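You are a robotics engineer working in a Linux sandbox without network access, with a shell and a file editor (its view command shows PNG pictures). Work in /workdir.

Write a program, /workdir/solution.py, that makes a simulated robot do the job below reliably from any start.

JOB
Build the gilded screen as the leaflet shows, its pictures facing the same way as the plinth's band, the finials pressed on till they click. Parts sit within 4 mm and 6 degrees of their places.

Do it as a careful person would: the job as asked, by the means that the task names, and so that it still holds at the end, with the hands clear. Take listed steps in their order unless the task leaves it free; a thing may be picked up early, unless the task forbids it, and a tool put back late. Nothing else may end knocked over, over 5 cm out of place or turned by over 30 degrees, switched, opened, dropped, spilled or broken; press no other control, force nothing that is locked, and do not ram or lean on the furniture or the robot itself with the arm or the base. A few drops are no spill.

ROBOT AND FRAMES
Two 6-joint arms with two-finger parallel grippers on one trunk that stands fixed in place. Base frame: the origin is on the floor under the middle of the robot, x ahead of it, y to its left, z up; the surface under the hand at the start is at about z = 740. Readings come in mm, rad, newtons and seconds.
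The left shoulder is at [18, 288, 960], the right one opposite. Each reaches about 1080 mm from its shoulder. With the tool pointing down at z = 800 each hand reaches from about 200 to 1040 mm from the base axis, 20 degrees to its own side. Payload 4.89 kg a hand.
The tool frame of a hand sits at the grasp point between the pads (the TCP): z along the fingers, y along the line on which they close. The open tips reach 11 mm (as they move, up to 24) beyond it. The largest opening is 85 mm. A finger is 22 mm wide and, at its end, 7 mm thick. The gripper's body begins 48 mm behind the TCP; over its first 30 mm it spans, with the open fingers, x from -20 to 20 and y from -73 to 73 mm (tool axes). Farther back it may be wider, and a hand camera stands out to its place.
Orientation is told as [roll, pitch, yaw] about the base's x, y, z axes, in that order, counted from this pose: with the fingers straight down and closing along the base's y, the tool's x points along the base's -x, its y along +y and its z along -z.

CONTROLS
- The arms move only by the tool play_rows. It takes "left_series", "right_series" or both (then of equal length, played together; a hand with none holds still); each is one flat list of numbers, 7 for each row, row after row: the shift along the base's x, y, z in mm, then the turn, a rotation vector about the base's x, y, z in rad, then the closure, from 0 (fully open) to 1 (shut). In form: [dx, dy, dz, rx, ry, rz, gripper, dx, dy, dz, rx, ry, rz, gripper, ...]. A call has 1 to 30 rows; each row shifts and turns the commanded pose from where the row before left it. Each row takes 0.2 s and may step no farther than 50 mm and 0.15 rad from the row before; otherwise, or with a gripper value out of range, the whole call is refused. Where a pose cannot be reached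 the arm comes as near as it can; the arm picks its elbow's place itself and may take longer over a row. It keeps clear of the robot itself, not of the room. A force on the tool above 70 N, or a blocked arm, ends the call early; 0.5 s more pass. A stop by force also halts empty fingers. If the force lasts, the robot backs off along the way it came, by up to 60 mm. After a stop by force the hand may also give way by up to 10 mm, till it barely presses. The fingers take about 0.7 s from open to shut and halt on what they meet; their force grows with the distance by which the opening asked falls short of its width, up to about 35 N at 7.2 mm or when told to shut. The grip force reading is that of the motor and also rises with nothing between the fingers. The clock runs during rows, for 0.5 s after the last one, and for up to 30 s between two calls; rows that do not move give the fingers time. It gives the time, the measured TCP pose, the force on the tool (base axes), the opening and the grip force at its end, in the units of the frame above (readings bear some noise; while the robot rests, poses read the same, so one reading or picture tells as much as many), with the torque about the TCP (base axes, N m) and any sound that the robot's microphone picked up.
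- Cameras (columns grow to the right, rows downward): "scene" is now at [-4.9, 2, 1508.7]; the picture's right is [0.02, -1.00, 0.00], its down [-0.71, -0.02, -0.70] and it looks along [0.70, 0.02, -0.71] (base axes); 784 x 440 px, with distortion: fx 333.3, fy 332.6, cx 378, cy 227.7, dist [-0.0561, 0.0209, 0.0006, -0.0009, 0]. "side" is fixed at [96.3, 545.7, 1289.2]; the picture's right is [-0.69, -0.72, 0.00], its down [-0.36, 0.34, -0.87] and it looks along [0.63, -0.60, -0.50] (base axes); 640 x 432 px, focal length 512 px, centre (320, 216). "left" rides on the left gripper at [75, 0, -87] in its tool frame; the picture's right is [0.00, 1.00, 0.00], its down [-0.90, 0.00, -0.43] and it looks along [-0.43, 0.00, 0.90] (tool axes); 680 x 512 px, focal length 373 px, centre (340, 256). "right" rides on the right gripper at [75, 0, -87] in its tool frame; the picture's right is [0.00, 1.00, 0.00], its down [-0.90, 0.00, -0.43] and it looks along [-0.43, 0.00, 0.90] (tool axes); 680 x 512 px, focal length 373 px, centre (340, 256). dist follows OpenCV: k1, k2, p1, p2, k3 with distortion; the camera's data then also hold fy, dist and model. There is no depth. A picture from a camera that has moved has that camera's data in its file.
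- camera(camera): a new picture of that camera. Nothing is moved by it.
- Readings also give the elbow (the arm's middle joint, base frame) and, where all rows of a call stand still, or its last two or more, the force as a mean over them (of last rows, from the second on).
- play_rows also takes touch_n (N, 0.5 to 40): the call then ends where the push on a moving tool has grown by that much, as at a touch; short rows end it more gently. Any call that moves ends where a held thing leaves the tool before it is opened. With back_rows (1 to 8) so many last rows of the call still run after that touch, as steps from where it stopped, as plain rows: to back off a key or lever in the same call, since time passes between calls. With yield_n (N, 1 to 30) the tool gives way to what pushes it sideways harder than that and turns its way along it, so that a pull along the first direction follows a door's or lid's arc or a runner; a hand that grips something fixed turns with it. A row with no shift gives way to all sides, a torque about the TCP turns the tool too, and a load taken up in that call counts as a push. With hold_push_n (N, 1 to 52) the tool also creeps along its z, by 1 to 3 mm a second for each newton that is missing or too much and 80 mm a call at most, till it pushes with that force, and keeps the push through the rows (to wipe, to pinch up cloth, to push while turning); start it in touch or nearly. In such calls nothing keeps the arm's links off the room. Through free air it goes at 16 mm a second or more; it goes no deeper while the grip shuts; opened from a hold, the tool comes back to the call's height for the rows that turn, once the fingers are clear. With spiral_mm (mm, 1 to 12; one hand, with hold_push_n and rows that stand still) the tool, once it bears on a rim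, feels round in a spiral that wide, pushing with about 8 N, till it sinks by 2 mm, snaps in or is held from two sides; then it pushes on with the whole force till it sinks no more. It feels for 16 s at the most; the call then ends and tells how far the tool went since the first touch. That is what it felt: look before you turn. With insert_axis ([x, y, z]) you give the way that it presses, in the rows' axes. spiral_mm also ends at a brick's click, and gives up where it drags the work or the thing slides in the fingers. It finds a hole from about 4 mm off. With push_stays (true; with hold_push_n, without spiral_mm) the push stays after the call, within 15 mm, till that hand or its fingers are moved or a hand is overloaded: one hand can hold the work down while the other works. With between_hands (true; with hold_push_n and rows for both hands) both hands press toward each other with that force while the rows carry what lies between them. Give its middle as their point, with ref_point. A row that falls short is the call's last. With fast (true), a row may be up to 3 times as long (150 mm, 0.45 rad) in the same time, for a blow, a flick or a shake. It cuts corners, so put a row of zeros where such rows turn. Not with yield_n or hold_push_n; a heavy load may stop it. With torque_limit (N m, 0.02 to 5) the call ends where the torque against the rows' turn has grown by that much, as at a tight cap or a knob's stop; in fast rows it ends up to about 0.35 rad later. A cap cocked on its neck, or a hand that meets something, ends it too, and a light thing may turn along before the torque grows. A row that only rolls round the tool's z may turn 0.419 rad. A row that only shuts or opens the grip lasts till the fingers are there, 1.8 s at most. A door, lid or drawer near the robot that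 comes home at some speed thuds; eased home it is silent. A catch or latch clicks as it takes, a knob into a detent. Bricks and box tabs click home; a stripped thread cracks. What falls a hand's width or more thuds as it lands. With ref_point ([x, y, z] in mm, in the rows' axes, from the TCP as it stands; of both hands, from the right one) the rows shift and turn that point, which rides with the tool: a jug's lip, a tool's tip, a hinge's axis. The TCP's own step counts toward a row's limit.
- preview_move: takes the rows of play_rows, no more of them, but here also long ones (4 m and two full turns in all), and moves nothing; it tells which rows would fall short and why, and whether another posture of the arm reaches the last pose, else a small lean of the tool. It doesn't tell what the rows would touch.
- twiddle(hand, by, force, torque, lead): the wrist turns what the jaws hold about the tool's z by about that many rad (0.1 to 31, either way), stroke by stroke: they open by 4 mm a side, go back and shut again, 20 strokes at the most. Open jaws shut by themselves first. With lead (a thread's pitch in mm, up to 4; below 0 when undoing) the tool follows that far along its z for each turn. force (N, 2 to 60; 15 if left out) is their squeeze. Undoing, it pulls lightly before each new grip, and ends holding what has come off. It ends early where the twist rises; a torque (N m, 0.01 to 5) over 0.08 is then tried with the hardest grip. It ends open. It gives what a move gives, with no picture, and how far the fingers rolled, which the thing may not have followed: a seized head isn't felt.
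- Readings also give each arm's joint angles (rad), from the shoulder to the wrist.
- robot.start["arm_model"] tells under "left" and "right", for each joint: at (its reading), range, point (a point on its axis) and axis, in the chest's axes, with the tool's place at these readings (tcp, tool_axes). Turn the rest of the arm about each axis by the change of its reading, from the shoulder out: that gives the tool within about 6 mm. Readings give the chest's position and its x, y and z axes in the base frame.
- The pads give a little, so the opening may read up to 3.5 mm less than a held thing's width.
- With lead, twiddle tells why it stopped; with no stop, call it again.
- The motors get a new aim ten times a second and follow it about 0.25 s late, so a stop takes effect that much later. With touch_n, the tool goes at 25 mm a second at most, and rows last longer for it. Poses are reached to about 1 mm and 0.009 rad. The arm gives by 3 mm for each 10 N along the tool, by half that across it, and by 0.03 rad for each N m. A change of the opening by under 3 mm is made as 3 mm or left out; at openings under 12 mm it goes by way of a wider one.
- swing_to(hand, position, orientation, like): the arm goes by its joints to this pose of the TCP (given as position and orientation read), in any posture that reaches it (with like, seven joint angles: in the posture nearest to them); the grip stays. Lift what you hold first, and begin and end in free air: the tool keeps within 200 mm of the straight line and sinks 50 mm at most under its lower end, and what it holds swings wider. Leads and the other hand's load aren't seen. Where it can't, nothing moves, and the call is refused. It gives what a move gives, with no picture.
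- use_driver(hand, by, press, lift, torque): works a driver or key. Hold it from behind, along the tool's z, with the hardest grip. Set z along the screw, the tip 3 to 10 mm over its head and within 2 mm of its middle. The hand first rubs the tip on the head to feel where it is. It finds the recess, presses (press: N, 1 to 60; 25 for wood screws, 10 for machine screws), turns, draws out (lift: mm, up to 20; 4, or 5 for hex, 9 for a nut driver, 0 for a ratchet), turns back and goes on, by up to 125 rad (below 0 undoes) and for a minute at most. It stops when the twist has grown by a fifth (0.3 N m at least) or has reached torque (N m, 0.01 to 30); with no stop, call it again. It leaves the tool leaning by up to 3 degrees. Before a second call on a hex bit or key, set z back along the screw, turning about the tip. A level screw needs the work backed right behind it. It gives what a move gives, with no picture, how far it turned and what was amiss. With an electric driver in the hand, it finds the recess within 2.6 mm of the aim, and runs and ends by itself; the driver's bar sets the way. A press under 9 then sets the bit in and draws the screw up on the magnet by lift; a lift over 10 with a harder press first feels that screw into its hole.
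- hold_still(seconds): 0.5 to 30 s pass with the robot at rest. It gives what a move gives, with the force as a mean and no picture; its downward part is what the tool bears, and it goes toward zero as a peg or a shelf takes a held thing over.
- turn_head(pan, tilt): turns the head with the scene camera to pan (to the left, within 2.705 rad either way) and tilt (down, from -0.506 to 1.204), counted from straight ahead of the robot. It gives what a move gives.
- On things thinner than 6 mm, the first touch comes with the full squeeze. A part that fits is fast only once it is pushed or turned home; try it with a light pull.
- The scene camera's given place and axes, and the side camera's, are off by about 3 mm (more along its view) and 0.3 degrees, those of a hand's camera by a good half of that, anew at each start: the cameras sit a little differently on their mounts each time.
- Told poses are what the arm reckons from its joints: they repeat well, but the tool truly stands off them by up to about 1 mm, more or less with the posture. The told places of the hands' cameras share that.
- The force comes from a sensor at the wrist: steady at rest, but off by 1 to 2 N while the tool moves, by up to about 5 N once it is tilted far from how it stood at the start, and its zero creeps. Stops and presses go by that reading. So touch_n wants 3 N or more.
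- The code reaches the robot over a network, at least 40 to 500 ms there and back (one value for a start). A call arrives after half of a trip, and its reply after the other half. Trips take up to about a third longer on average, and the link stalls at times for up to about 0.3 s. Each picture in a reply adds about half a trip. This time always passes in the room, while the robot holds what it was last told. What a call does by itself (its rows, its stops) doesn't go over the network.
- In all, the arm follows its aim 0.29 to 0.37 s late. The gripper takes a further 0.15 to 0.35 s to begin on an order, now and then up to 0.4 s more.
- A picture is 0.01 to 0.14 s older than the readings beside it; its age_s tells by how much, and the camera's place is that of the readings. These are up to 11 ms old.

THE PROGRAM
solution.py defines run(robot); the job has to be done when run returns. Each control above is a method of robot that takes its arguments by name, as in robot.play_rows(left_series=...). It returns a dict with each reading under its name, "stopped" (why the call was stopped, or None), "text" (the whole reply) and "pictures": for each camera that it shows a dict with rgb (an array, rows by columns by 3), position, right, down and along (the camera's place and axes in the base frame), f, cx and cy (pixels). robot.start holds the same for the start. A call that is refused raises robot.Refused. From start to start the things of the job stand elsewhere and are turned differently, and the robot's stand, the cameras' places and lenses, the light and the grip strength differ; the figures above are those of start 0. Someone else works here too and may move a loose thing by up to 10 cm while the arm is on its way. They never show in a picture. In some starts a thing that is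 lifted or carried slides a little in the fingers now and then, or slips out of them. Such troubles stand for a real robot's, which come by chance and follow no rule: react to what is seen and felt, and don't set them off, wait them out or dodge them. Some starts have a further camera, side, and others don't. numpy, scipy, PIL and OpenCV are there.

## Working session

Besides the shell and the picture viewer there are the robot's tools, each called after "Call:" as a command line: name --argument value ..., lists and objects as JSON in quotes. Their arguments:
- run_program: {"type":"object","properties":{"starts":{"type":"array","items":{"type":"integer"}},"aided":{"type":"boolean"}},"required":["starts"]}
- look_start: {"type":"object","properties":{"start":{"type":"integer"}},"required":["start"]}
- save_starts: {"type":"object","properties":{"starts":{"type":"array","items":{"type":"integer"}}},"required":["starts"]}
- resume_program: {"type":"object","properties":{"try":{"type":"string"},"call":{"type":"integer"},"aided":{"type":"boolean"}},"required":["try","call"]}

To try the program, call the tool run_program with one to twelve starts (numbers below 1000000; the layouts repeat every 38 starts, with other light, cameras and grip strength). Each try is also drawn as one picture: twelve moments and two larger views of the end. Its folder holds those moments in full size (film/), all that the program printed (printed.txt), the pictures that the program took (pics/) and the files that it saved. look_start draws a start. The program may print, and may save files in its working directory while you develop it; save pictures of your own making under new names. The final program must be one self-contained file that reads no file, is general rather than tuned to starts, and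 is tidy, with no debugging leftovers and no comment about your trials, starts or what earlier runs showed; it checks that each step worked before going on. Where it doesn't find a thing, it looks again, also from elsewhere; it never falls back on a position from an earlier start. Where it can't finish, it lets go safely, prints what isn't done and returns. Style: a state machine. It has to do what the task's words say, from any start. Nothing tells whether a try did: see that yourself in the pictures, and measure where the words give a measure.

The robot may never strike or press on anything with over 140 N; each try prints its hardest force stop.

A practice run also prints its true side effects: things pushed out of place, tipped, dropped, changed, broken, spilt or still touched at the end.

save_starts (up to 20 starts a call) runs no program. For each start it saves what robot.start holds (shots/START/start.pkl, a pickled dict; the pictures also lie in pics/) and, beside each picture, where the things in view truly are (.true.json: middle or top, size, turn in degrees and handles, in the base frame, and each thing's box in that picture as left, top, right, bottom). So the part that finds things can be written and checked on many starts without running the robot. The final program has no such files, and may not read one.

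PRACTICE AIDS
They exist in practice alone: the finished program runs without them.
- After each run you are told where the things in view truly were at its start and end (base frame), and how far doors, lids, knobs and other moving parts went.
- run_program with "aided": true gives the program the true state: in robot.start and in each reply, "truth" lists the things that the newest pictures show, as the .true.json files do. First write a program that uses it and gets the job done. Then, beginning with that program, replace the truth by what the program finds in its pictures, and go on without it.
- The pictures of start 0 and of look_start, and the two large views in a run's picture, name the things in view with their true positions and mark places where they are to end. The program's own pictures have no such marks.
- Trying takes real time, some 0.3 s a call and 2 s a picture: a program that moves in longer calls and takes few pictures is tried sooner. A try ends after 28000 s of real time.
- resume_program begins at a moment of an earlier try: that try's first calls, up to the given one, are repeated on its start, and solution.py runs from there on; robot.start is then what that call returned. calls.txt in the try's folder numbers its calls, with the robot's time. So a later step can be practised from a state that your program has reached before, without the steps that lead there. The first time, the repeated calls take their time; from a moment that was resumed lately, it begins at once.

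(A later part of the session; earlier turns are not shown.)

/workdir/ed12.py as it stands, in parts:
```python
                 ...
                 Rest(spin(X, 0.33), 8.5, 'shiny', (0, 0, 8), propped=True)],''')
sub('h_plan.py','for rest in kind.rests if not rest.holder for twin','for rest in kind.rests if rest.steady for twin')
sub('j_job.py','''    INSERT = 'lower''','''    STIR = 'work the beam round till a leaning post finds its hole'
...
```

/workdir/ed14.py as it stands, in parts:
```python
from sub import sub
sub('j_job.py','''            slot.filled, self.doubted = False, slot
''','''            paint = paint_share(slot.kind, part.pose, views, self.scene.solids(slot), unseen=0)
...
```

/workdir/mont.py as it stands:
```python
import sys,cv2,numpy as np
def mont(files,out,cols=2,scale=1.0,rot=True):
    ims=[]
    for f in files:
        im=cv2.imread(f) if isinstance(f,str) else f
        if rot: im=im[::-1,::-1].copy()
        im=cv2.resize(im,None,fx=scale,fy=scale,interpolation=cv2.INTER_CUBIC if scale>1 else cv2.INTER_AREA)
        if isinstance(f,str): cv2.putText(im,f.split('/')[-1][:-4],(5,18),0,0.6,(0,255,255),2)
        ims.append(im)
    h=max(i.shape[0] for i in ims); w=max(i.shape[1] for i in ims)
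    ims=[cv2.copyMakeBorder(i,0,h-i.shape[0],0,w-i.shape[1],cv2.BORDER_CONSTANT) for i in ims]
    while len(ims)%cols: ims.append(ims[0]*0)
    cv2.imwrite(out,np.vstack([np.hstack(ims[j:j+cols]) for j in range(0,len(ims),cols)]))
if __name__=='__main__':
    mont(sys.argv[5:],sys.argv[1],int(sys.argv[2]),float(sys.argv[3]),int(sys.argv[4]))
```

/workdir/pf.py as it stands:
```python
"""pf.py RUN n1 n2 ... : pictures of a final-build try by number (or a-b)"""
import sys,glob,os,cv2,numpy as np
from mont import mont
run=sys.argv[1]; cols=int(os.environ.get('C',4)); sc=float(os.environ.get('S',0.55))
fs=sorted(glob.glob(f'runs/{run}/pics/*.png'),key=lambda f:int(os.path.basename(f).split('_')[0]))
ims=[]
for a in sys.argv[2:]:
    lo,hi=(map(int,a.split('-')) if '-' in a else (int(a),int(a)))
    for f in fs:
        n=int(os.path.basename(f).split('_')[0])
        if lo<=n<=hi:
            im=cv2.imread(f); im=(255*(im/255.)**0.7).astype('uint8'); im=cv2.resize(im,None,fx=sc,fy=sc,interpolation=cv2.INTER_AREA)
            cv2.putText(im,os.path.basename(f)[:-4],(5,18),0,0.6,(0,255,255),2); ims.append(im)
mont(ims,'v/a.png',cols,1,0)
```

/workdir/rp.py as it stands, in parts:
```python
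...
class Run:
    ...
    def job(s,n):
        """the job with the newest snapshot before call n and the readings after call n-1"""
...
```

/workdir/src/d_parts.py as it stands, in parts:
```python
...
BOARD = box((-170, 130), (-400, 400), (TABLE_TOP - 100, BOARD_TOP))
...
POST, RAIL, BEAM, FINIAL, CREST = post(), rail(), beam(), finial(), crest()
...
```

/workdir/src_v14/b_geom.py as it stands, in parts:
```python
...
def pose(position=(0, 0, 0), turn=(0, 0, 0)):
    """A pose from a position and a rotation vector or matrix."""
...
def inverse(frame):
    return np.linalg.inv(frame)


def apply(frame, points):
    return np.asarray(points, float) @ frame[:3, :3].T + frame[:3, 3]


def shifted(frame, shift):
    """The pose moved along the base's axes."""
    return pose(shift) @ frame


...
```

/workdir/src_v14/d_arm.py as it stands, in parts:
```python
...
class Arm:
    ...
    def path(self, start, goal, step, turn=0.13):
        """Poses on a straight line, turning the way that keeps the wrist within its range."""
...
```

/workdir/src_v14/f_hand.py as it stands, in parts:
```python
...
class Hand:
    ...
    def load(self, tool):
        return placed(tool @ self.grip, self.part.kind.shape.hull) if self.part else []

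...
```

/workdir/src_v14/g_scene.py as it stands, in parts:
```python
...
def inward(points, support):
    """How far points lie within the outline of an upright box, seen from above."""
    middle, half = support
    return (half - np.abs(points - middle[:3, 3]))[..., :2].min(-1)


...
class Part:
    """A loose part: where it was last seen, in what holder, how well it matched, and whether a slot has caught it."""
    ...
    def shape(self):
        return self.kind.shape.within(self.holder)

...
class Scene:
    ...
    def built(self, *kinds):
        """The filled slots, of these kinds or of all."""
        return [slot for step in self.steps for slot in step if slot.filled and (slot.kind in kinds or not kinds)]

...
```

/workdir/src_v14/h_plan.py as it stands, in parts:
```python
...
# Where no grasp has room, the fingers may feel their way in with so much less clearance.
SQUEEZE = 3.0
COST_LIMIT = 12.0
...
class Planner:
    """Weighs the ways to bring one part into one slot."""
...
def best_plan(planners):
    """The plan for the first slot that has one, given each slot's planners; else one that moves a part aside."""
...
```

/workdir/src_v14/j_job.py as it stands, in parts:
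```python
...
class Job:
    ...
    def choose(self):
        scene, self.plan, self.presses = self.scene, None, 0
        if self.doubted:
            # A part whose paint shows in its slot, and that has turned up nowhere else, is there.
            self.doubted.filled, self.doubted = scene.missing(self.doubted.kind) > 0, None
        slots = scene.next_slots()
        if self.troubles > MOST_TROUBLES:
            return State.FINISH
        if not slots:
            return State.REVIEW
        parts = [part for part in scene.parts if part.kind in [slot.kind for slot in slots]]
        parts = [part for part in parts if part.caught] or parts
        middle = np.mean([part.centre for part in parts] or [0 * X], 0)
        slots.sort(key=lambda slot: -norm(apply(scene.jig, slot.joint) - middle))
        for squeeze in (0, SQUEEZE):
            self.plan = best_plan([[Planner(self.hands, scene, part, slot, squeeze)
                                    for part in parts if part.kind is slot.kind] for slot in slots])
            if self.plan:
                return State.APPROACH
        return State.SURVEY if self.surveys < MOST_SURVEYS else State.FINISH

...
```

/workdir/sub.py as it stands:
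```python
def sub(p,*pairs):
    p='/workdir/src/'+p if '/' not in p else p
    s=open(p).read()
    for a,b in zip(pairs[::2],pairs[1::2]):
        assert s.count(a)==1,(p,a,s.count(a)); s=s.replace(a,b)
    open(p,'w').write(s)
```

```bash
cd /workdir && ls runs/038_start213/pics | grep png | sort -n | tr '\n' ' ' | sed 's/.png//g; s/_left/l/g; s/_right/r/g' | cut -c 400-; C=6 S=0.45 python pf.py 038_start213 700-780 816-860
```

```text
268r 272r 281r 282l 286r 287l 294r 295l 301r 304r 314r 315l 319r 320l 330r 331l 337l 340l 346l 348l 350l 352l 357l 360l 365l 367l 369l 372l 377l 380l 386l 388l 390l 392l 397l 400l 409r 410l 421l 422r 433l 434r 437l 438r 445l 446r 452l 454l 456l 458l 473r 475r 477r 481r 484r 488r 498r 499l 502r 503l 510r 511l 517r 520r 529r 530l 533r 534l 540r 541l 547r 550r 559r 560l 564r 565l 572r 573l 579r 583r 592r 593l 596r 597l 604r 605l 611r 614r 622r 623l 628r 629l 637r 638l 644r 647r 655r 656l 660r 661l 667r 668l 671l 675l 685l 686r 689l 690r 697l 698r 702l 706l 710l 736l 739l 742r 744r 747r 750r 758r 759l 762r 763l 769r 770l 775l 777l 779l 781l 783l 785l 788l 790l 792l 796r 798r 800r 802r 804r 806r 809r 811r 813r 816_scene 818l 821l 834l 836l 839r 841r 845r 848r 856r 857l 860r 861l 867r 868l 872r 876r 884r 885l 890r 891l 899r 900l 907r 909r 
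```

View /workdir/v/a.png

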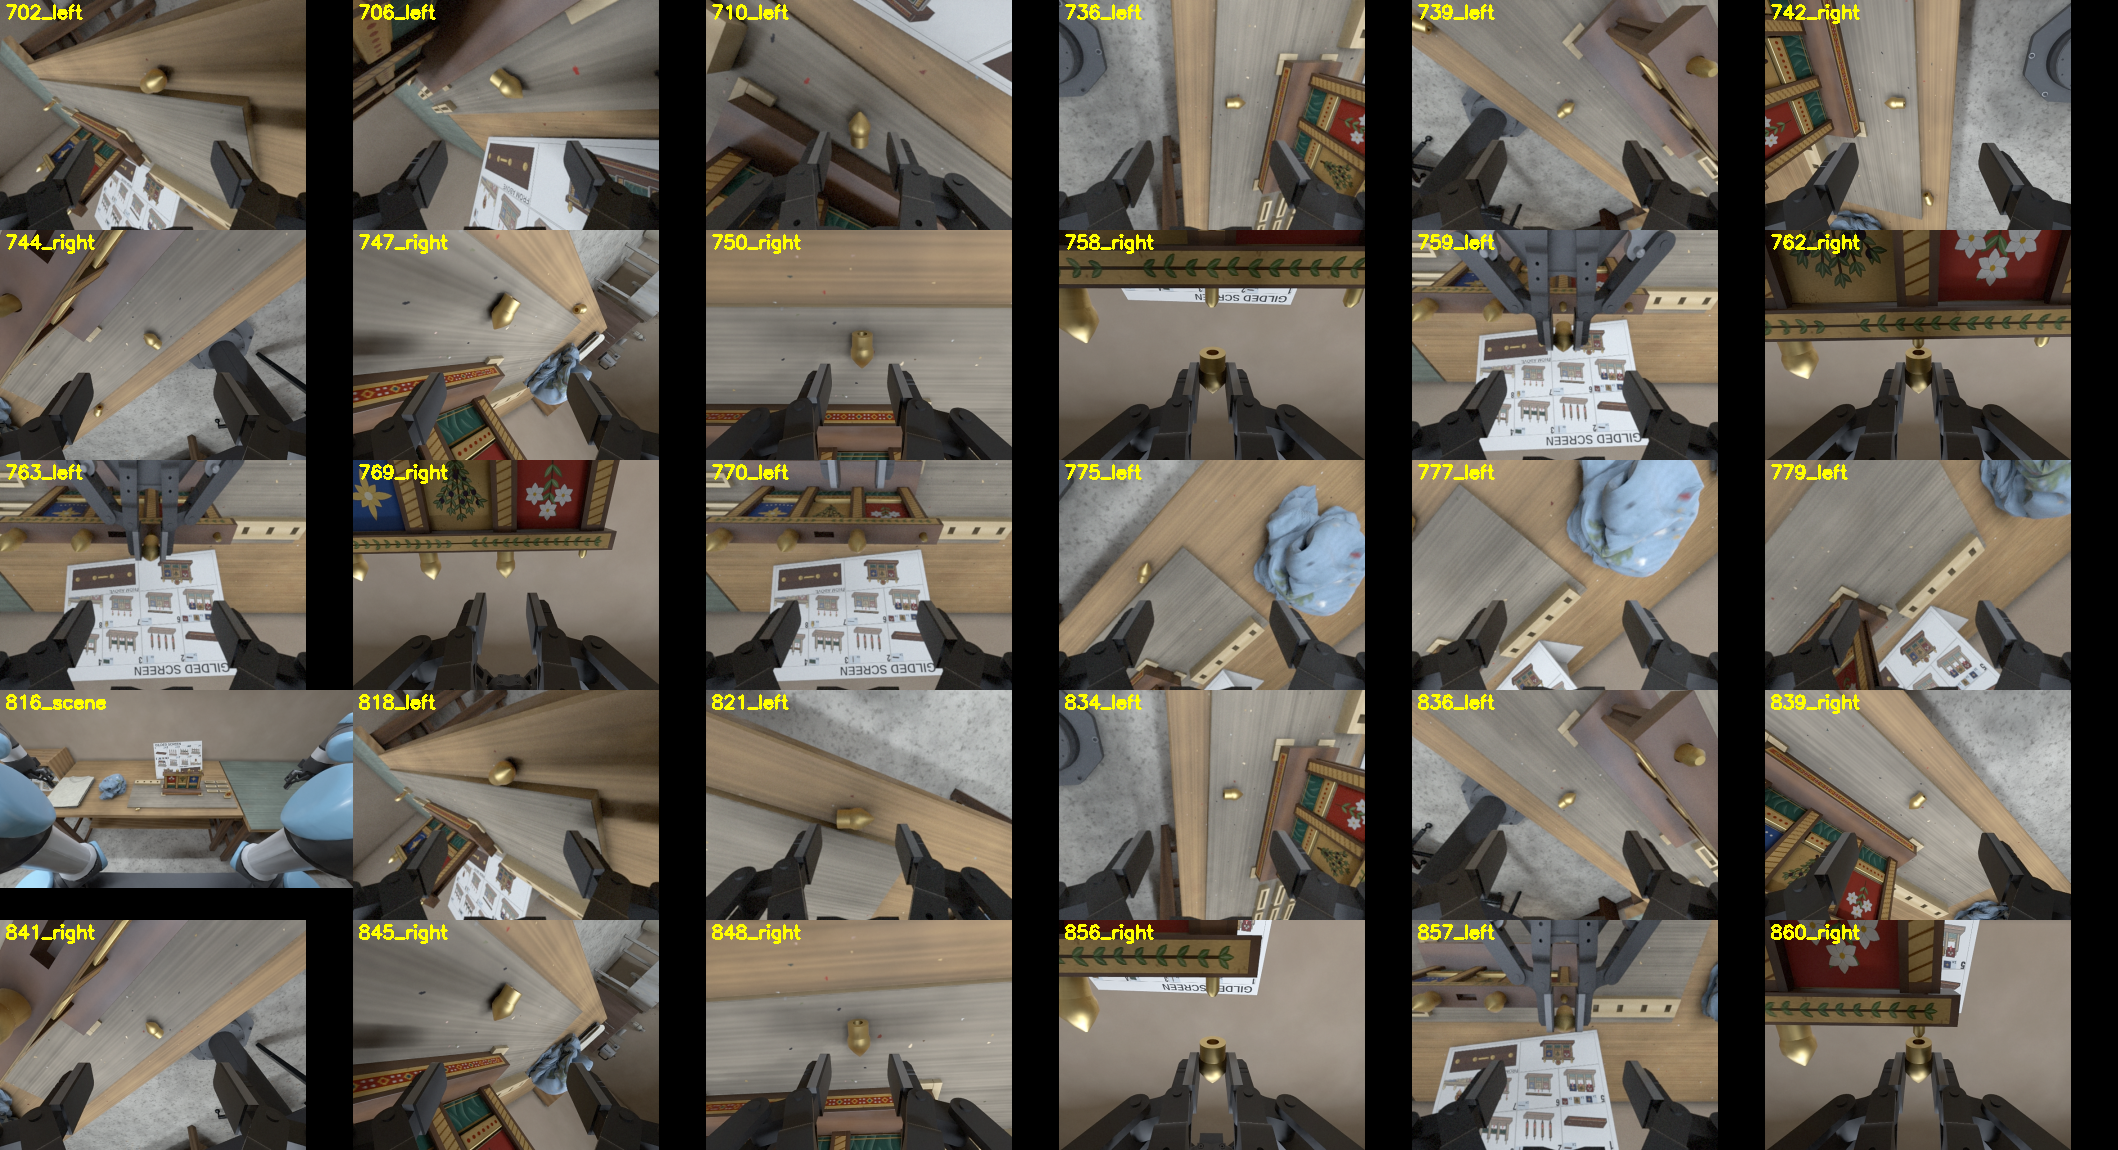

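```bash
cd /workdir && cat > pl.py <<'E'
"""plans for loose parts near the board's edge, with noise"""
from rp import *
import sys
part_=int(sys.argv[1]); rng=np.random.default_rng(part_)
best={}
for d in sorted(glob.glob('runs/*')):
    if os.path.exists(d+'/rec.pkl') and int(d[5:8]) in (19,20,21,22,23,24,25,26,27,28,29):
        R=pickle.load(open(d+'/rec.pkl','rb'))
        if R.get('resume') or not R['snaps']: continue
        best[int(d.split('start')[1])%38]=d[5:]
new={}
for t in 'abc':
    if os.path.exists(f'/tmp/sv_{t}.pkl'):
        for run,parts in pickle.load(open(f'/tmp/sv_{t}.pkl','rb')).items(): new[int(run.split('start')[1])%38]=parts
for L in sorted(best)[part_::2]:
    r=Run(best[L]); n=min(r.R['snaps']); j=r.job(n+1); sc=j.scene
    if L in new and sum(p[0]=='finial' for p in new[L])==4:
        sc.parts=[p for p in sc.parts if p.kind is not FINIAL]+[Part(FINIAL,p[1]) for p in new[L] if p[0]=='finial']
    out=[]
    for step,kind in ((2,RAIL),(4,BEAM),(5,FINIAL)):
        for st in sc.steps[:step]:
            for s in st: s.filled=True
        sc.parts=[p for p in sc.parts if not sc.built(p.kind)]
        for p in [p for p in sc.parts if p.kind is kind]:
            loc=apply(inverse(sc.jig)@p.pose,p.kind.shape.points)
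            if loc[:,2].min()>-35 or inward(loc,BOARD).max()<-22: continue
            base=p.pose; res=''
            for k in range(4):
                p.pose=base if k==0 else shifted(base,rng.normal(0,1.5,3))
                slot=sc.steps[step][-1]; code='X'
                for sq in (0,SQUEEZE):
                    pl=best_plan([[Planner(j.hands,sc,p,slot,sq)]])
                    if pl: code=('a' if pl.twin is None else 'd' if len(pl.legs)==1 else 'r'); code=code.upper() if sq else code; break
                res+=code
            p.pose=base
            out.append(f"{kind.name[0]}{apply(inverse(sc.jig),p.centre).round().astype(int).tolist()}{'N' if kind is FINIAL and p.pose[2,2]<-.3 else ''}:{res}")
    print(L,*out,flush=True)
E
export OMP_NUM_THREADS=1; (python pl.py 0 > /tmp/pl0.txt 2>&1 &); (python pl.py 1 > /tmp/pl1.txt 2>&1 &) ; sleep 420; cat /tmp/pl0.txt /tmp/pl1.txt; pgrep -f pl.py
```

```text
0 f[-195, 66, -32]:dddd
2 r[-14, 410, -33]:aaaa f[-193, 243, -32]:dddd
4 r[156, 301, -33]:dddd
6 r[163, 376, -26]:dddd b[-190, 100, -32]:dddd
8 r[176, 295, -34]:dddd
10 r[149, 349, -33]:rrrr f[-208, 199, -30]:dddd
12 r[170, 353, -34]:dddd
14 r[143, 352, -24]:dddd r[165, 262, -34]:dddd f[-185, 364, -33]:aaaa
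1 r[-9, 412, -23]:rrrr r[168, 360, -32]:dddd f[-192, 231, -32]:DDDd
3 r[139, 252, -26]:ddrd f[-188, 224, -32]:aaaa
5 r[128, 411, -24]:rrrr f[-208, 388, -32]:dddd
7 r[162, 369, -34]:dddd f[-135, 419, -33]:aaaa f[-191, 131, -30]N:DDDD
9 f[-157, 430, -32]:aaaa f[-186, 206, -34]:aaaa
6892
6894
```

```bash
cd /workdir && for i in $(seq 56); do pgrep -f pl.py >/dev/null || break; sleep 10; done; tail -n +9 /tmp/pl0.txt; tail -n +6 /tmp/pl1.txt
```

```text
16 r[179, 332, -34]:dddd r[-80, 430, -35]:aaaa f[-200, 225, -32]:dddd
18 r[112, 424, -34]:aaaa f[-201, 166, -32]:dddd
20 r[155, 309, -36]:rrrr b[-186, -98, -25]:dddd f[-188, 324, -33]:aaaa f[-182, 378, -32]:dadd
22 r[176, 339, -34]:dddd f[-196, 27, -31]:aaaa f[-203, 158, -33]:aaaa f[-185, 177, -31]:AAAX
11 r[143, 389, -32]:aaaa f[-130, 426, -32]:dddd f[-199, 262, -31]:dddd f[-191, 167, -32]:dddd
13 r[65, 425, -32]:rrrr b[-185, -160, -24]:dddd
15
17 r[142, 340, -23]:rrrr f[-184, 414, -29]:dddd
19 r[44, 431, -32]:aaaa r[178, 340, -32]:dddd f[-201, -66, -34]:dddd
```

```bash
cd /workdir && pkill -f pl.py; tail -n +13 /tmp/pl0.txt; tail -n +11 /tmp/pl1.txt; cat > e.py <<'E'
from sub import sub
sub('h_plan.py', 'SQUEEZE = 3.0', 'SQUEEZES = (0, 3, 5)')
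sub('j_job.py', 'for squeeze in (0, SQUEEZE):', 'for squeeze in SQUEEZES if self.surveys else SQUEEZES[:2]:')
E
PYTHONPATH=. python e.py; sed -i 's/(0,SQUEEZE)/SQUEEZES/' pl.py; awk 'length>120' src/[a-y]*.py; python build.py dev
```

```text
21 f[-199, 83, -33]:daad
```

Call:
run_program --starts '[273,248,252,261,267,249,250,251]'

```text
start 273: the program ran to its end; ended at 1886 s after 658 calls; force stops 0; side effects: none; picture: runs/040_start273/film.png
truly, at the start (base frame, mm): grooved post middle [794.0, 315.0, 848.0], turned -90.0 degrees; grooved post middle [794.0, 260.0, 848.0], turned -90.0 degrees; grooved post middle [794.0, 205.0, 848.0], turned -90.0 degrees; grooved post middle [794.0, 150.0, 848.0], turned -90.0 degrees; short green panel middle [754.0, -390.0, 776.0], turned -90.0 degrees; gilded rail middle [702.0, 176.0, 760.0], turned 76.0 degrees; short green panel middle [699.0, -290.0, 776.0], turned -90.0 degrees; gilded rail middle [616.0, 178.0, 760.0], turned -1.0 degrees; short green panel middle [699.0, -390.0, 776.0], turned -90.0 degrees; gilded rail middle [878.0, 324.0, 748.0], turned 115.0 degrees; lily panel middle [809.0, -390.0, 792.0], turned -90.0 degrees; olive panel middle [754.0, -290.0, 792.0], turned -90.0 degrees; star panel middle [809.0, -290.0, 792.0], turned -90.0 degrees; top beam middle [572.0, -136.0, 761.0], turned 102.0 degrees; sun crest middle [639.0, -390.0, 789.0], turned -90.0 degrees; acorn finial middle [578.0, 377.0, 750.0], turned 69.0 degrees
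truly, at the end (base frame, mm): grooved post middle [714.0, -4.0, 852.0], turned 90.0 degrees; grooved post middle [714.0, -86.0, 852.0], turned -90.0 degrees; grooved post middle [714.0, 78.0, 852.0], turned -89.0 degrees; grooved post middle [714.0, -168.0, 852.0], turned 90.0 degrees; short green panel middle [714.0, -126.0, 802.0], turned -90.0 degrees; gilded rail middle [713.0, -45.0, 830.0], turned -90.0 degrees; short green panel middle [714.0, -45.0, 802.0], turned -90.0 degrees; gilded rail middle [715.0, -126.0, 830.0], turned -89.0 degrees; short green panel middle [713.0, 38.0, 802.0], turned -90.0 degrees; gilded rail middle [714.0, 37.0, 830.0], turned -90.0 degrees; lily panel middle [715.0, 37.0, 874.0], turned -90.0 degrees; olive panel middle [714.0, -44.0, 874.0], turned -90.0 degrees; star panel middle [714.0, -127.0, 874.0], turned -90.0 degrees; top beam middle [714.0, -44.0, 921.0], turned 90.0 degrees; sun crest middle [714.0, -44.0, 951.0], turned -89.0 degrees; acorn finial middle [714.0, -4.0, 948.0], turned -117.0 degrees
built 19 calls 658 t 1886 real 3584 cpu 710 MB 339

start 248: the program ran to its end; ended at 2277 s after 722 calls; force stops 0; side effects: none; picture: runs/040_start248/film.png
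truly, at the start (base frame, mm): grooved post middle [744.0, 365.0, 848.0], turned -90.0 degrees; grooved post middle [744.0, 310.0, 848.0], turned -90.0 degrees; grooved post middle [744.0, 255.0, 848.0], turned -90.0 degrees; grooved post middle [744.0, 200.0, 848.0], turned -90.0 degrees; short green panel middle [704.0, -340.0, 776.0], turned -90.0 degrees; gilded rail middle [594.0, 203.0, 760.0], turned -28.0 degrees; short green panel middle [649.0, -240.0, 776.0], turned -90.0 degrees; gilded rail middle [817.0, 314.0, 749.0], turned -87.0 degrees; short green panel middle [649.0, -340.0, 776.0], turned -90.0 degrees; gilded rail middle [575.0, 389.0, 760.0], turned -95.0 degrees; lily panel middle [759.0, -340.0, 792.0], turned -90.0 degrees; olive panel middle [704.0, -240.0, 792.0], turned -90.0 degrees; star panel middle [759.0, -240.0, 792.0], turned -90.0 degrees; top beam middle [478.0, -93.0, 758.0], turned 79.0 degrees; sun crest middle [589.0, -340.0, 789.0], turned -90.0 degrees; acorn finial middle [475.0, 333.0, 750.0], turned -162.0 degrees
truly, at the end (base frame, mm): grooved post middle [664.0, 128.0, 852.0], turned -89.0 degrees; grooved post middle [664.0, 46.0, 852.0], turned -89.0 degrees; grooved post middle [664.0, -36.0, 852.0], turned -90.0 degrees; grooved post middle [664.0, -118.0, 852.0], turned -90.0 degrees; short green panel middle [664.0, -77.0, 802.0], turned -90.0 degrees; gilded rail middle [664.0, -76.0, 830.0], turned 90.0 degrees; short green panel middle [664.0, 5.0, 802.0], turned -90.0 degrees; gilded rail middle [664.0, 87.0, 830.0], turned -90.0 degrees; short green panel middle [664.0, 86.0, 802.0], turned -90.0 degrees; gilded rail middle [665.0, 4.0, 830.0], turned 90.0 degrees; lily panel middle [664.0, 87.0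, 874.0], turned -90.0 degrees; olive panel middle [664.0, 6.0, 874.0], turned -90.0 degrees; star panel middle [664.0, -78.0, 874.0], turned -90.0 degrees; top beam middle [664.0, 5.0, 921.0], turned -90.0 degrees; sun crest middle [664.0, 4.0, 951.0], turned -91.0 degrees; acorn finial middle [664.0, 128.0, 948.0], turned 99.0 degrees
built 19 calls 722 t 2277 real 3962 cpu 855 MB 334

start 252: the program ran to its end; ended at 1952 s after 671 calls; force stops 0; side effects: none; picture: runs/040_start252/film.png
truly, at the start (base frame, mm): grooved post middle [794.0, 315.0, 848.0], turned -90.0 degrees; grooved post middle [794.0, 260.0, 848.0], turned -90.0 degrees; grooved post middle [794.0, 205.0, 848.0], turned -90.0 degrees; grooved post middle [794.0, 150.0, 848.0], turned -90.0 degrees; short green panel middle [754.0, -390.0, 776.0], turned -90.0 degrees; gilded rail middle [746.0, 378.0, 748.0], turned 18.0 degrees; short green panel middle [699.0, -290.0, 776.0], turned -90.0 degrees; gilded rail middle [706.0, 170.0, 760.0], turned 28.0 degrees; short green panel middle [699.0, -390.0, 776.0], turned -90.0 degrees; gilded rail middle [637.0, 200.0, 760.0], turned 97.0 degrees; lily panel middle [809.0, -390.0, 792.0], turned -90.0 degrees; olive panel middle [754.0, -290.0, 792.0], turned -90.0 degrees; star panel middle [809.0, -290.0, 792.0], turned -90.0 degrees; top beam middle [587.0, -45.0, 761.0], turned -90.0 degrees; sun crest middle [639.0, -390.0, 789.0], turned -90.0 degrees; acorn finial middle [626.0, 21.0, 763.0], turned -6.0 degrees
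truly, at the end (base frame, mm): grooved post middle [714.0, -4.0, 852.0], turned 90.0 degrees; grooved post middle [714.0, -86.0, 852.0], turned -90.0 degrees; grooved post middle [714.0, 78.0, 852.0], turned -90.0 degrees; grooved post middle [714.0, -168.0, 852.0], turned 90.0 degrees; short green panel middle [714.0, -126.0, 802.0], turned -90.0 degrees; gilded rail middle [715.0, 37.0, 830.0], turned 90.0 degrees; short green panel middle [714.0, -44.0, 802.0], turned -90.0 degrees; gilded rail middle [714.0, -126.0, 830.0], turned -90.0 degrees; short green panel middle [714.0, 37.0, 802.0], turned -90.0 degrees; gilded rail middle [714.0, -46.0, 830.0], turned -90.0 degrees; lily panel middle [714.0, 37.0, 874.0], turned -90.0 degrees; olive panel middle [714.0, -45.0, 874.0], turned -90.0 degrees; star panel middle [714.0, -127.0, 874.0], turned -90.0 degrees; top beam middle [714.0, -45.0, 921.0], turned 90.0 degrees; sun crest middle [714.0, -45.0, 951.0], turned -91.0 degrees; acorn finial middle [714.0, -4.0, 948.0], turned -153.0 degrees
built 19 calls 671 t 1952 real 3515 cpu 668 MB 333

start 261: the program ran to its end; ended at 1972 s after 703 calls; force stops 0; side effects: none; picture: runs/040_start261/film.png
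truly, at the start (base frame, mm): grooved post middle [744.0, 365.0, 848.0], turned -90.0 degrees; grooved post middle [744.0, 310.0, 848.0], turned -90.0 degrees; grooved post middle [744.0, 255.0, 848.0], turned -90.0 degrees; grooved post middle [744.0, 200.0, 848.0], turned -90.0 degrees; short green panel middle [704.0, -340.0, 776.0], turned -90.0 degrees; gilded rail middle [830.0, 296.0, 748.0], turned -154.0 degrees; short green panel middle [649.0, -240.0, 776.0], turned -90.0 degrees; gilded rail middle [588.0, 344.0, 760.0], turned -176.0 degrees; short green panel middle [649.0, -340.0, 776.0], turned -90.0 degrees; gilded rail middle [608.0, 197.0, 760.0], turned -156.0 degrees; lily panel middle [759.0, -340.0, 792.0], turned -90.0 degrees; olive panel middle [704.0, -240.0, 792.0], turned -90.0 degrees; star panel middle [759.0, -240.0, 792.0], turned -90.0 degrees; top beam middle [509.0, -57.0, 761.0], turned 79.0 degrees; sun crest middle [589.0, -340.0, 789.0], turned -90.0 degrees; acorn finial middle [467.0, 383.0, 750.0], turned 113.0 degrees
truly, at the end (base frame, mm): grooved post middle [664.0, 46.0, 852.0], turned -89.0 degrees; grooved post middle [664.0, 128.0, 852.0], turned -90.0 degrees; grooved post middle [664.0, -36.0, 852.0], turned -90.0 degrees; grooved post middle [665.0, -118.0, 852.0], turned -90.0 degrees; short green panel middle [665.0, -76.0, 802.0], turned -90.0 degrees; gilded rail middle [665.0, -78.0, 830.0], turned -90.0 degrees; short green panel middle [665.0, 4.0, 802.0], turned -90.0 degrees; gilded rail middle [664.0, 5.0, 830.0], turned 89.0 degrees; short green panel middle [664.0, 87.0, 802.0], turned -90.0 degrees; gilded rail middle [664.0, 88.0, 830.0], turned 90.0 degrees; lily panel middle [664.0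, 87.0, 874.0], turned -89.0 degrees; olive panel middle [665.0, 5.0, 874.0], turned -91.0 degrees; star panel middle [664.0, -77.0, 874.0], turned -89.0 degrees; top beam middle [665.0, 6.0, 921.0], turned 91.0 degrees; sun crest middle [665.0, 6.0, 951.0], turned -89.0 degrees; acorn finial middle [664.0, -36.0, 948.0], turned 151.0 degrees
built 19 calls 703 t 1972 real 3690 cpu 798 MB 335

start 267: the program ran to its end; ended at 2013 s after 676 calls; force stops 0; side effects: none; picture: runs/040_start267/film.png
truly, at the start (base frame, mm): grooved post middle [794.0, 315.0, 848.0], turned -90.0 degrees; grooved post middle [794.0, 260.0, 848.0], turned -90.0 degrees; grooved post middle [794.0, 205.0, 848.0], turned -90.0 degrees; grooved post middle [794.0, 150.0, 848.0], turned -90.0 degrees; short green panel middle [754.0, -390.0, 776.0], turned -90.0 degrees; gilded rail middle [705.0, 368.0, 756.0], turned 134.0 degrees; short green panel middle [699.0, -290.0, 776.0], turned -90.0 degrees; gilded rail middle [882.0, 316.0, 748.0], turned 13.0 degrees; short green panel middle [699.0, -390.0, 776.0], turned -90.0 degrees; gilded rail middle [646.0, 230.0, 760.0], turned -42.0 degrees; lily panel middle [809.0, -390.0, 792.0], turned -90.0 degrees; olive panel middle [754.0, -290.0, 792.0], turned -90.0 degrees; star panel middle [809.0, -290.0, 792.0], turned -90.0 degrees; top beam middle [585.0, -79.0, 761.0], turned 91.0 degrees; sun crest middle [639.0, -390.0, 789.0], turned -90.0 degrees; acorn finial middle [522.0, 190.0, 750.0], turned 143.0 degrees
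truly, at the end (base frame, mm): grooved post middle [714.0, -168.0, 852.0], turned -90.0 degrees; grooved post middle [715.0, -86.0, 852.0], turned -90.0 degrees; grooved post middle [714.0, 78.0, 852.0], turned -90.0 degrees; grooved post middle [714.0, -4.0, 852.0], turned -90.0 degrees; short green panel middle [714.0, -128.0, 802.0], turned -90.0 degrees; gilded rail middle [714.0, 37.0, 830.0], turned -90.0 degrees; short green panel middle [714.0, -45.0, 802.0], turned -90.0 degrees; gilded rail middle [714.0, -45.0, 830.0], turned -90.0 degrees; short green panel middle [714.0, 38.0, 802.0], turned -89.0 degrees; gilded rail middle [714.0, -126.0, 830.0], turned 90.0 degrees; lily panel middle [714.0, 37.0, 874.0], turned -90.0 degrees; olive panel middle [715.0, -44.0, 874.0], turned -90.0 degrees; star panel middle [714.0, -127.0, 874.0], turned -90.0 degrees; top beam middle [714.0, -45.0, 921.0], turned -90.0 degrees; sun crest middle [715.0, -45.0, 951.0], turned -89.0 degrees; acorn finial middle [714.0, 78.0, 948.0], turned 153.0 degrees
built 19 calls 676 t 2013 real 3637 cpu 705 MB 325

start 249: the program ran to its end; ended at 1929 s after 670 calls; force stops 0; side effects: none; picture: runs/040_start249/film.png
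truly, at the start (base frame, mm): grooved post middle [744.0, 415.0, 848.0], turned -90.0 degrees; grooved post middle [744.0, 360.0, 848.0], turned -90.0 degrees; grooved post middle [744.0, 305.0, 848.0], turned -90.0 degrees; grooved post middle [744.0, 250.0, 848.0], turned -90.0 degrees; short green panel middle [704.0, -290.0, 776.0], turned -90.0 degrees; gilded rail middle [831.0, 423.0, 748.0], turned -94.0 degrees; short green panel middle [649.0, -190.0, 776.0], turned -90.0 degrees; gilded rail middle [619.0, 359.0, 760.0], turned -67.0 degrees; short green panel middle [649.0, -290.0, 776.0], turned -90.0 degrees; gilded rail middle [598.0, 273.0, 760.0], turned 124.0 degrees; lily panel middle [759.0, -290.0, 792.0], turned -90.0 degrees; olive panel middle [704.0, -190.0, 792.0], turned -90.0 degrees; star panel middle [759.0, -190.0, 792.0], turned -90.0 degrees; top beam middle [537.0, 55.0, 761.0], turned -90.0 degrees; sun crest middle [589.0, -290.0, 789.0], turned -90.0 degrees; acorn finial middle [541.0, 443.0, 763.0], turned 22.0 degrees
truly, at the end (base frame, mm): grooved post middle [664.0, 14.0, 852.0], turned -90.0 degrees; grooved post middle [664.0, -68.0, 852.0], turned -90.0 degrees; grooved post middle [664.0, 96.0, 852.0], turned -90.0 degrees; grooved post middle [664.0, 178.0, 852.0], turned -90.0 degrees; short green panel middle [665.0, -27.0, 802.0], turned -90.0 degrees; gilded rail middle [664.0, 56.0, 830.0], turned 90.0 degrees; short green panel middle [664.0, 56.0, 802.0], turned -90.0 degrees; gilded rail middle [664.0, -26.0, 830.0], turned 90.0 degrees; short green panel middle [664.0, 138.0, 802.0], turned -90.0 degrees; gilded rail middle [664.0, 136.0, 830.0], turned 90.0 degrees; lily panel middle [664.0, 137.0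, 874.0], turned -90.0 degrees; olive panel middle [663.0, 55.0, 874.0], turned -90.0 degrees; star panel middle [665.0, -27.0, 874.0], turned -90.0 degrees; top beam middle [665.0, 55.0, 921.0], turned -90.0 degrees; sun crest middle [665.0, 55.0, 951.0], turned -90.0 degrees; acorn finial middle [664.0, 14.0, 948.0], turned 169.0 degrees
built 19 calls 670 t 1929 real 3611 cpu 702 MB 318

start 250: the program ran to its end; ended at 2401 s after 693 calls; force stops 0; side effects: none; picture: runs/040_start250/film.png
truly, at the start (base frame, mm): grooved post middle [844.0, 315.0, 848.0], turned -90.0 degrees; grooved post middle [844.0, 260.0, 848.0], turned -90.0 degrees; grooved post middle [844.0, 205.0, 848.0], turned -90.0 degrees; grooved post middle [844.0, 150.0, 848.0], turned -90.0 degrees; short green panel middle [804.0, -390.0, 776.0], turned -90.0 degrees; gilded rail middle [940.0, 294.0, 748.0], turned -36.0 degrees; short green panel middle [749.0, -290.0, 776.0], turned -90.0 degrees; gilded rail middle [766.0, 162.0, 760.0], turned -111.0 degrees; short green panel middle [749.0, -390.0, 776.0], turned -90.0 degrees; gilded rail middle [749.0, 338.0, 760.0], turned 9.0 degrees; lily panel middle [859.0, -390.0, 792.0], turned -90.0 degrees; olive panel middle [804.0, -290.0, 792.0], turned -90.0 degrees; star panel middle [859.0, -290.0, 792.0], turned -90.0 degrees; top beam middle [637.0, -45.0, 761.0], turned -90.0 degrees; sun crest middle [689.0, -390.0, 789.0], turned -90.0 degrees; acorn finial middle [556.0, 117.0, 750.0], turned -131.0 degrees
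truly, at the end (base frame, mm): grooved post middle [764.0, -168.0, 852.0], turned -89.0 degrees; grooved post middle [764.0, -85.0, 852.0], turned -90.0 degrees; grooved post middle [764.0, -4.0, 852.0], turned -89.0 degrees; grooved post middle [764.0, 78.0, 852.0], turned -90.0 degrees; short green panel middle [764.0, -126.0, 802.0], turned -90.0 degrees; gilded rail middle [764.0, -127.0, 830.0], turned -90.0 degrees; short green panel middle [763.0, -44.0, 802.0], turned -90.0 degrees; gilded rail middle [764.0, 37.0, 830.0], turned 90.0 degrees; short green panel middle [764.0, 38.0, 802.0], turned -91.0 degrees; gilded rail middle [764.0, -45.0, 830.0], turned 90.0 degrees; lily panel middle [763.0, 38.0, 874.0], turned -90.0 degrees; olive panel middle [765.0, -45.0, 874.0], turned -90.0 degrees; star panel middle [764.0, -127.0, 874.0], turned -90.0 degrees; top beam middle [765.0, -45.0, 921.0], turned -90.0 degrees; sun crest middle [765.0, -45.0, 951.0], turned -91.0 degrees; acorn finial middle [764.0, -4.0, 948.0], turned 44.0 degrees
built 19 calls 693 t 2400 real 4047 cpu 826 MB 344

start 251: the program ran to its end; ended at 2671 s after 804 calls; force stops 0; side effects: none; picture: runs/040_start251/film.png
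truly, at the start (base frame, mm): grooved post middle [844.0, 265.0, 848.0], turned -90.0 degrees; grooved post middle [844.0, 210.0, 848.0], turned -90.0 degrees; grooved post middle [844.0, 155.0, 848.0], turned -90.0 degrees; grooved post middle [844.0, 100.0, 848.0], turned -90.0 degrees; short green panel middle [804.0, -440.0, 776.0], turned -90.0 degrees; gilded rail middle [887.0, 186.0, 760.0], turned 91.0 degrees; short green panel middle [749.0, -340.0, 776.0], turned -90.0 degrees; gilded rail middle [750.0, 158.0, 760.0], turned -177.0 degrees; short green panel middle [749.0, -440.0, 776.0], turned -90.0 degrees; gilded rail middle [910.0, 297.0, 756.0], turned -16.0 degrees; lily panel middle [859.0, -440.0, 792.0], turned -90.0 degrees; olive panel middle [804.0, -340.0, 792.0], turned -90.0 degrees; star panel middle [859.0, -340.0, 792.0], turned -90.0 degrees; top beam middle [637.0, -95.0, 761.0], turned -90.0 degrees; sun crest middle [689.0, -440.0, 789.0], turned -90.0 degrees; acorn finial middle [608.0, 285.0, 763.0], turned 47.0 degrees
truly, at the end (base frame, mm): grooved post middle [764.0, -136.0, 852.0], turned -91.0 degrees; grooved post middle [764.0, -54.0, 852.0], turned -92.0 degrees; grooved post middle [764.0, 28.0, 852.0], turned -89.0 degrees; grooved post middle [764.0, -218.0, 852.0], turned 90.0 degrees; short green panel middle [764.0, -177.0, 802.0], turned -91.0 degrees; gilded rail middle [764.0, -12.0, 830.0], turned 90.0 degrees; short green panel middle [764.0, -94.0, 802.0], turned -90.0 degrees; gilded rail middle [764.0, -177.0, 830.0], turned -90.0 degrees; short green panel middle [764.0, -14.0, 802.0], turned -89.0 degrees; gilded rail middle [764.0, -95.0, 830.0], turned -89.0 degrees; lily panel middle [764.0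, -14.0, 874.0], turned -90.0 degrees; olive panel middle [763.0, -94.0, 874.0], turned -90.0 degrees; star panel middle [763.0, -178.0, 874.0], turned -90.0 degrees; top beam middle [765.0, -95.0, 921.0], turned -90.0 degrees; sun crest middle [689.0, -440.0, 789.0], turned -90.0 degrees; acorn finial middle [764.0, -136.0, 948.0], turned 156.0 degrees
built 17 calls 804 t 2668 real 4369 cpu 1022 MB 345 INS:lily
```

```bash
cd /workdir; ls; ls runs | tail -20; wc -l src/*.py; tail -60 runs/040_start251/log.txt | cut -c1-220
```

```text
build.py
cal005.npy
cases.py
dev.py
dr.sh
dv.py
e.py
e1.py
e2.py
e3.py
e4.py
e5.py
e6.py
ed1.py
ed10.py
ed11.py
ed12.py
ed13.py
ed14.py
ed2.py
ed3.py
ed4.py
ed5.py
ed6.py
ed7.py
ed8.py
ed9.py
endv.py
endv2.py
final_v13.py
final_v14.py
fo.py
lg.sh
lib0.py
mont.py
pf.py
pics
pl.py
pl005.npy
pv.py
rp.py
runs
shots
sim.py
solution.py
solution_x.py
src
src_v1
src_v10
src_v11
src_v12
src_v13
src_v14
src_v2
src_v3
src_v4
src_v5
src_v6
src_v7
src_v8
src_v9
start0
sub.py
sv.py
t.py
t1.py
t10.py
t100.py
t101.py
t102.py
t11.py
t12.py
t13.py
t14.py
t15.py
t16.py
t17.py
t18.py
t19.py
t2.py
t20.py
t21.py
t22.py
t23.py
t24.py
t25.py
t26.py
t27.py
t28.py
t29.py
t3.py
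t30.py
t31.py
t32.py
t33.py
t34.py
t35.py
t36.py
t37.py
t38.py
t39.py
t4.py
t40.py
t41.py
t42.py
t43.py
t44.py
t45.py
t46.py
t47.py
t48.py
t49.py
t5.py
t50.py
t51.py
t52.py
t53.py
t54.py
t55.py
t56.py
t57.py
t58.py
t59.py
t6.py
t60.py
t61.py
t62.py
t63.py
t64.py
t65.py
t66.py
t67.py
t68.py
t69.py
t7.py
t70.py
t71.py
t72.py
t73.py
t74.py
t75.py
t76.py
t77.py
t78.py
t79.py
t8.py
t80.py
t81.py
t82.py
t83.py
t84.py
t85.py
t86.py
t87.py
t88.py
t89.py
t9.py
t90.py
t91.py
t92.py
t93.py
t94.py
t95.py
t96.py
t97.py
t98.py
t99.py
tr.sh
v
x1.py
x2.py
x3.py
x4.py
x5.py
x6.py
x7.py
x8.py
x8t.py
039_start218
039_start225
039_start226
039_start227
039_start228
039_start229
039_start230
039_start231
039_start232
039_start233
039_start234
039_start235
040_start248
040_start249
040_start250
040_start251
040_start252
040_start261
040_start267
040_start273
    14 src/a_head.py
   153 src/b_geom.py
    93 src/c_shape.py
   116 src/d_arm.py
   291 src/d_parts.py
   233 src/e_view.py
   356 src/f_hand.py
   506 src/g_scene.py
   256 src/h_plan.py
   496 src/j_job.py
   109 src/z_dev.py
  2623 total
   #769 camera {'camera': 'left'}
   #770 l 8 rows [-31.0 -266.0 2.0]  -> [841.2 42.0 953.2] F [-0.1 1.5 0.9] w 85.3  
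   #771 camera {'camera': 'left'}
   #772 l 4 rows [-64.0 0.0 64.0]  -> [777.0 42.4 1017.4] F [-0.2 0.8 0.6] w 85.3  
   #773 l 5 rows [-132.0 25.0 -64.0]  -> [645.1 66.9 953.6] F [-0.4 0.0 0.4] w 85.3  
   #774 camera {'camera': 'left'}
   #775 l 20 rows [94.2 46.3 -20.0]  -> [738.6 112.9 933.5] F [-1.2 -1.1 -0.1] w 85.3  
   #776 l 19 rows [84.8 41.7 -18.0]  -> [823.9 154.8 915.1] F [-1.3 -1.8 -0.8] w 85.3  
   #777 camera {'camera': 'left'}
   #778 l 22 rows [-384.0 435.0 185.0]  -> [439.2 589.4 1100.3] F [-0.3 0.2 0.7] w 85.3  
   #779 r 11 rows [288.0 204.0 -184.0]  -> [727.7 -385.1 915.9] F [1.1 -0.3 0.8] w 85.3  
   #780 camera {'camera': 'right'}
   #781 r 12 rows [147.0 -4.0 31.0]  -> [875.4 -390.6 946.8] F [0.8 -0.3 0.4] w 85.3  
   #782 camera {'camera': 'right'}
   #783 r 10 rows [-69.0 17.0 -12.0]  -> [805.9 -372.7 935.7] F [1.5 -0.1 0.3] w 85.3  
   #784 camera {'camera': 'right'}
   #785 r 19 rows [0.0 44.2 6.7]  -> [805.6 -329.7 943.2] F [1.0 -0.2 0.6] w 85.3  
   #786 r 19 rows [0.0 41.8 6.3]  -> [805.7 -288.3 950.4] F [1.4 0.0 0.4] w 85.3  
   #787 camera {'camera': 'right'}
   #788 r 4 rows [-64.0 0.0 64.0]  -> [741.5 -288.4 1014.4] F [1.0 0.0 0.3] w 85.3  
   #789 r 8 rows [41.0 200.0 -37.0]  -> [783.0 -87.9 976.5] F [1.4 -0.5 0.1] w 85.3  
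   #790 camera {'camera': 'right'}
   #791 r 21 rows [28.7 10.8 7.2]  -> [812.7 -77.8 983.1] F [0.8 -0.4 0.7] w 85.3  
   #792 r 21 rows [27.3 10.2 6.8]  -> [840.9 -67.0 989.2] F [1.0 -0.4 0.2] w 85.3  
   #793 r 2 rows [2.0 -6.0 -38.0]  -> [842.9 -73.2 951.4] F [1.0 0.2 0.6] w 85.3  
   #794 camera {'camera': 'right'}
   #795 r 6 rows [17.0 -145.0 -4.0]  -> [859.3 -218.4 947.5] F [1.4 0.0 0.5] w 85.3  
   #796 camera {'camera': 'right'}
   #797 r 4 rows [-64.0 0.0 64.0]  -> [795.3 -218.9 1011.1] F [1.4 0.0 0.3] w 85.3  
   #798 r 5 rows [-127.0 40.0 -40.0]  -> [668.3 -178.9 971.1] F [1.4 -0.6 0.4] w 85.3  
   #799 r 3 rows [-7.0 -16.0 -36.0]  -> [660.8 -194.4 934.9] F [1.5 -0.4 0.7] w 85.3  
   #800 camera {'camera': 'right'}
   #801 r 8 rows [-22.0 140.0 13.0]  -> [639.5 -54.9 948.7] F [0.9 -0.9 0.6] w 85.3  
   #802 camera {'camera': 'right'}
   #803 r 27 rows [-200.0 -535.0 151.0]  -> [439.3 -590.2 1099.5] F [1.3 0.1 0.0] w 85.3  
   #804 camera {'camera': 'scene'}
  paint 0.88
  paint 0.92
  follow crest True q 0.48 [0.2 -0.1 0.1 0.0 -0.0 -1.1]
  paint 1.0
  paint 0.79
  paint 0.67
  paint 0.86
  paint 1.0
  paint 0.88
  paint 0.67
  paint 0.98
  paint 1.0
  paint 0.96
  paint 0.7
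  paint 0.95
  paint 1.0
  paint 0.84
  paint 0.57
  paint 1.0
  paint 1.0
  follow finial True q 0.52 [-2.1 -1.6 2.1 -0.7 0.0 0.1]
CHOOSE call 804 t 2667.8 real 4354
FINISH call 804 t 2667.8 real 4369
  PRINT Not done, or not seen in place: finial, crest.
```

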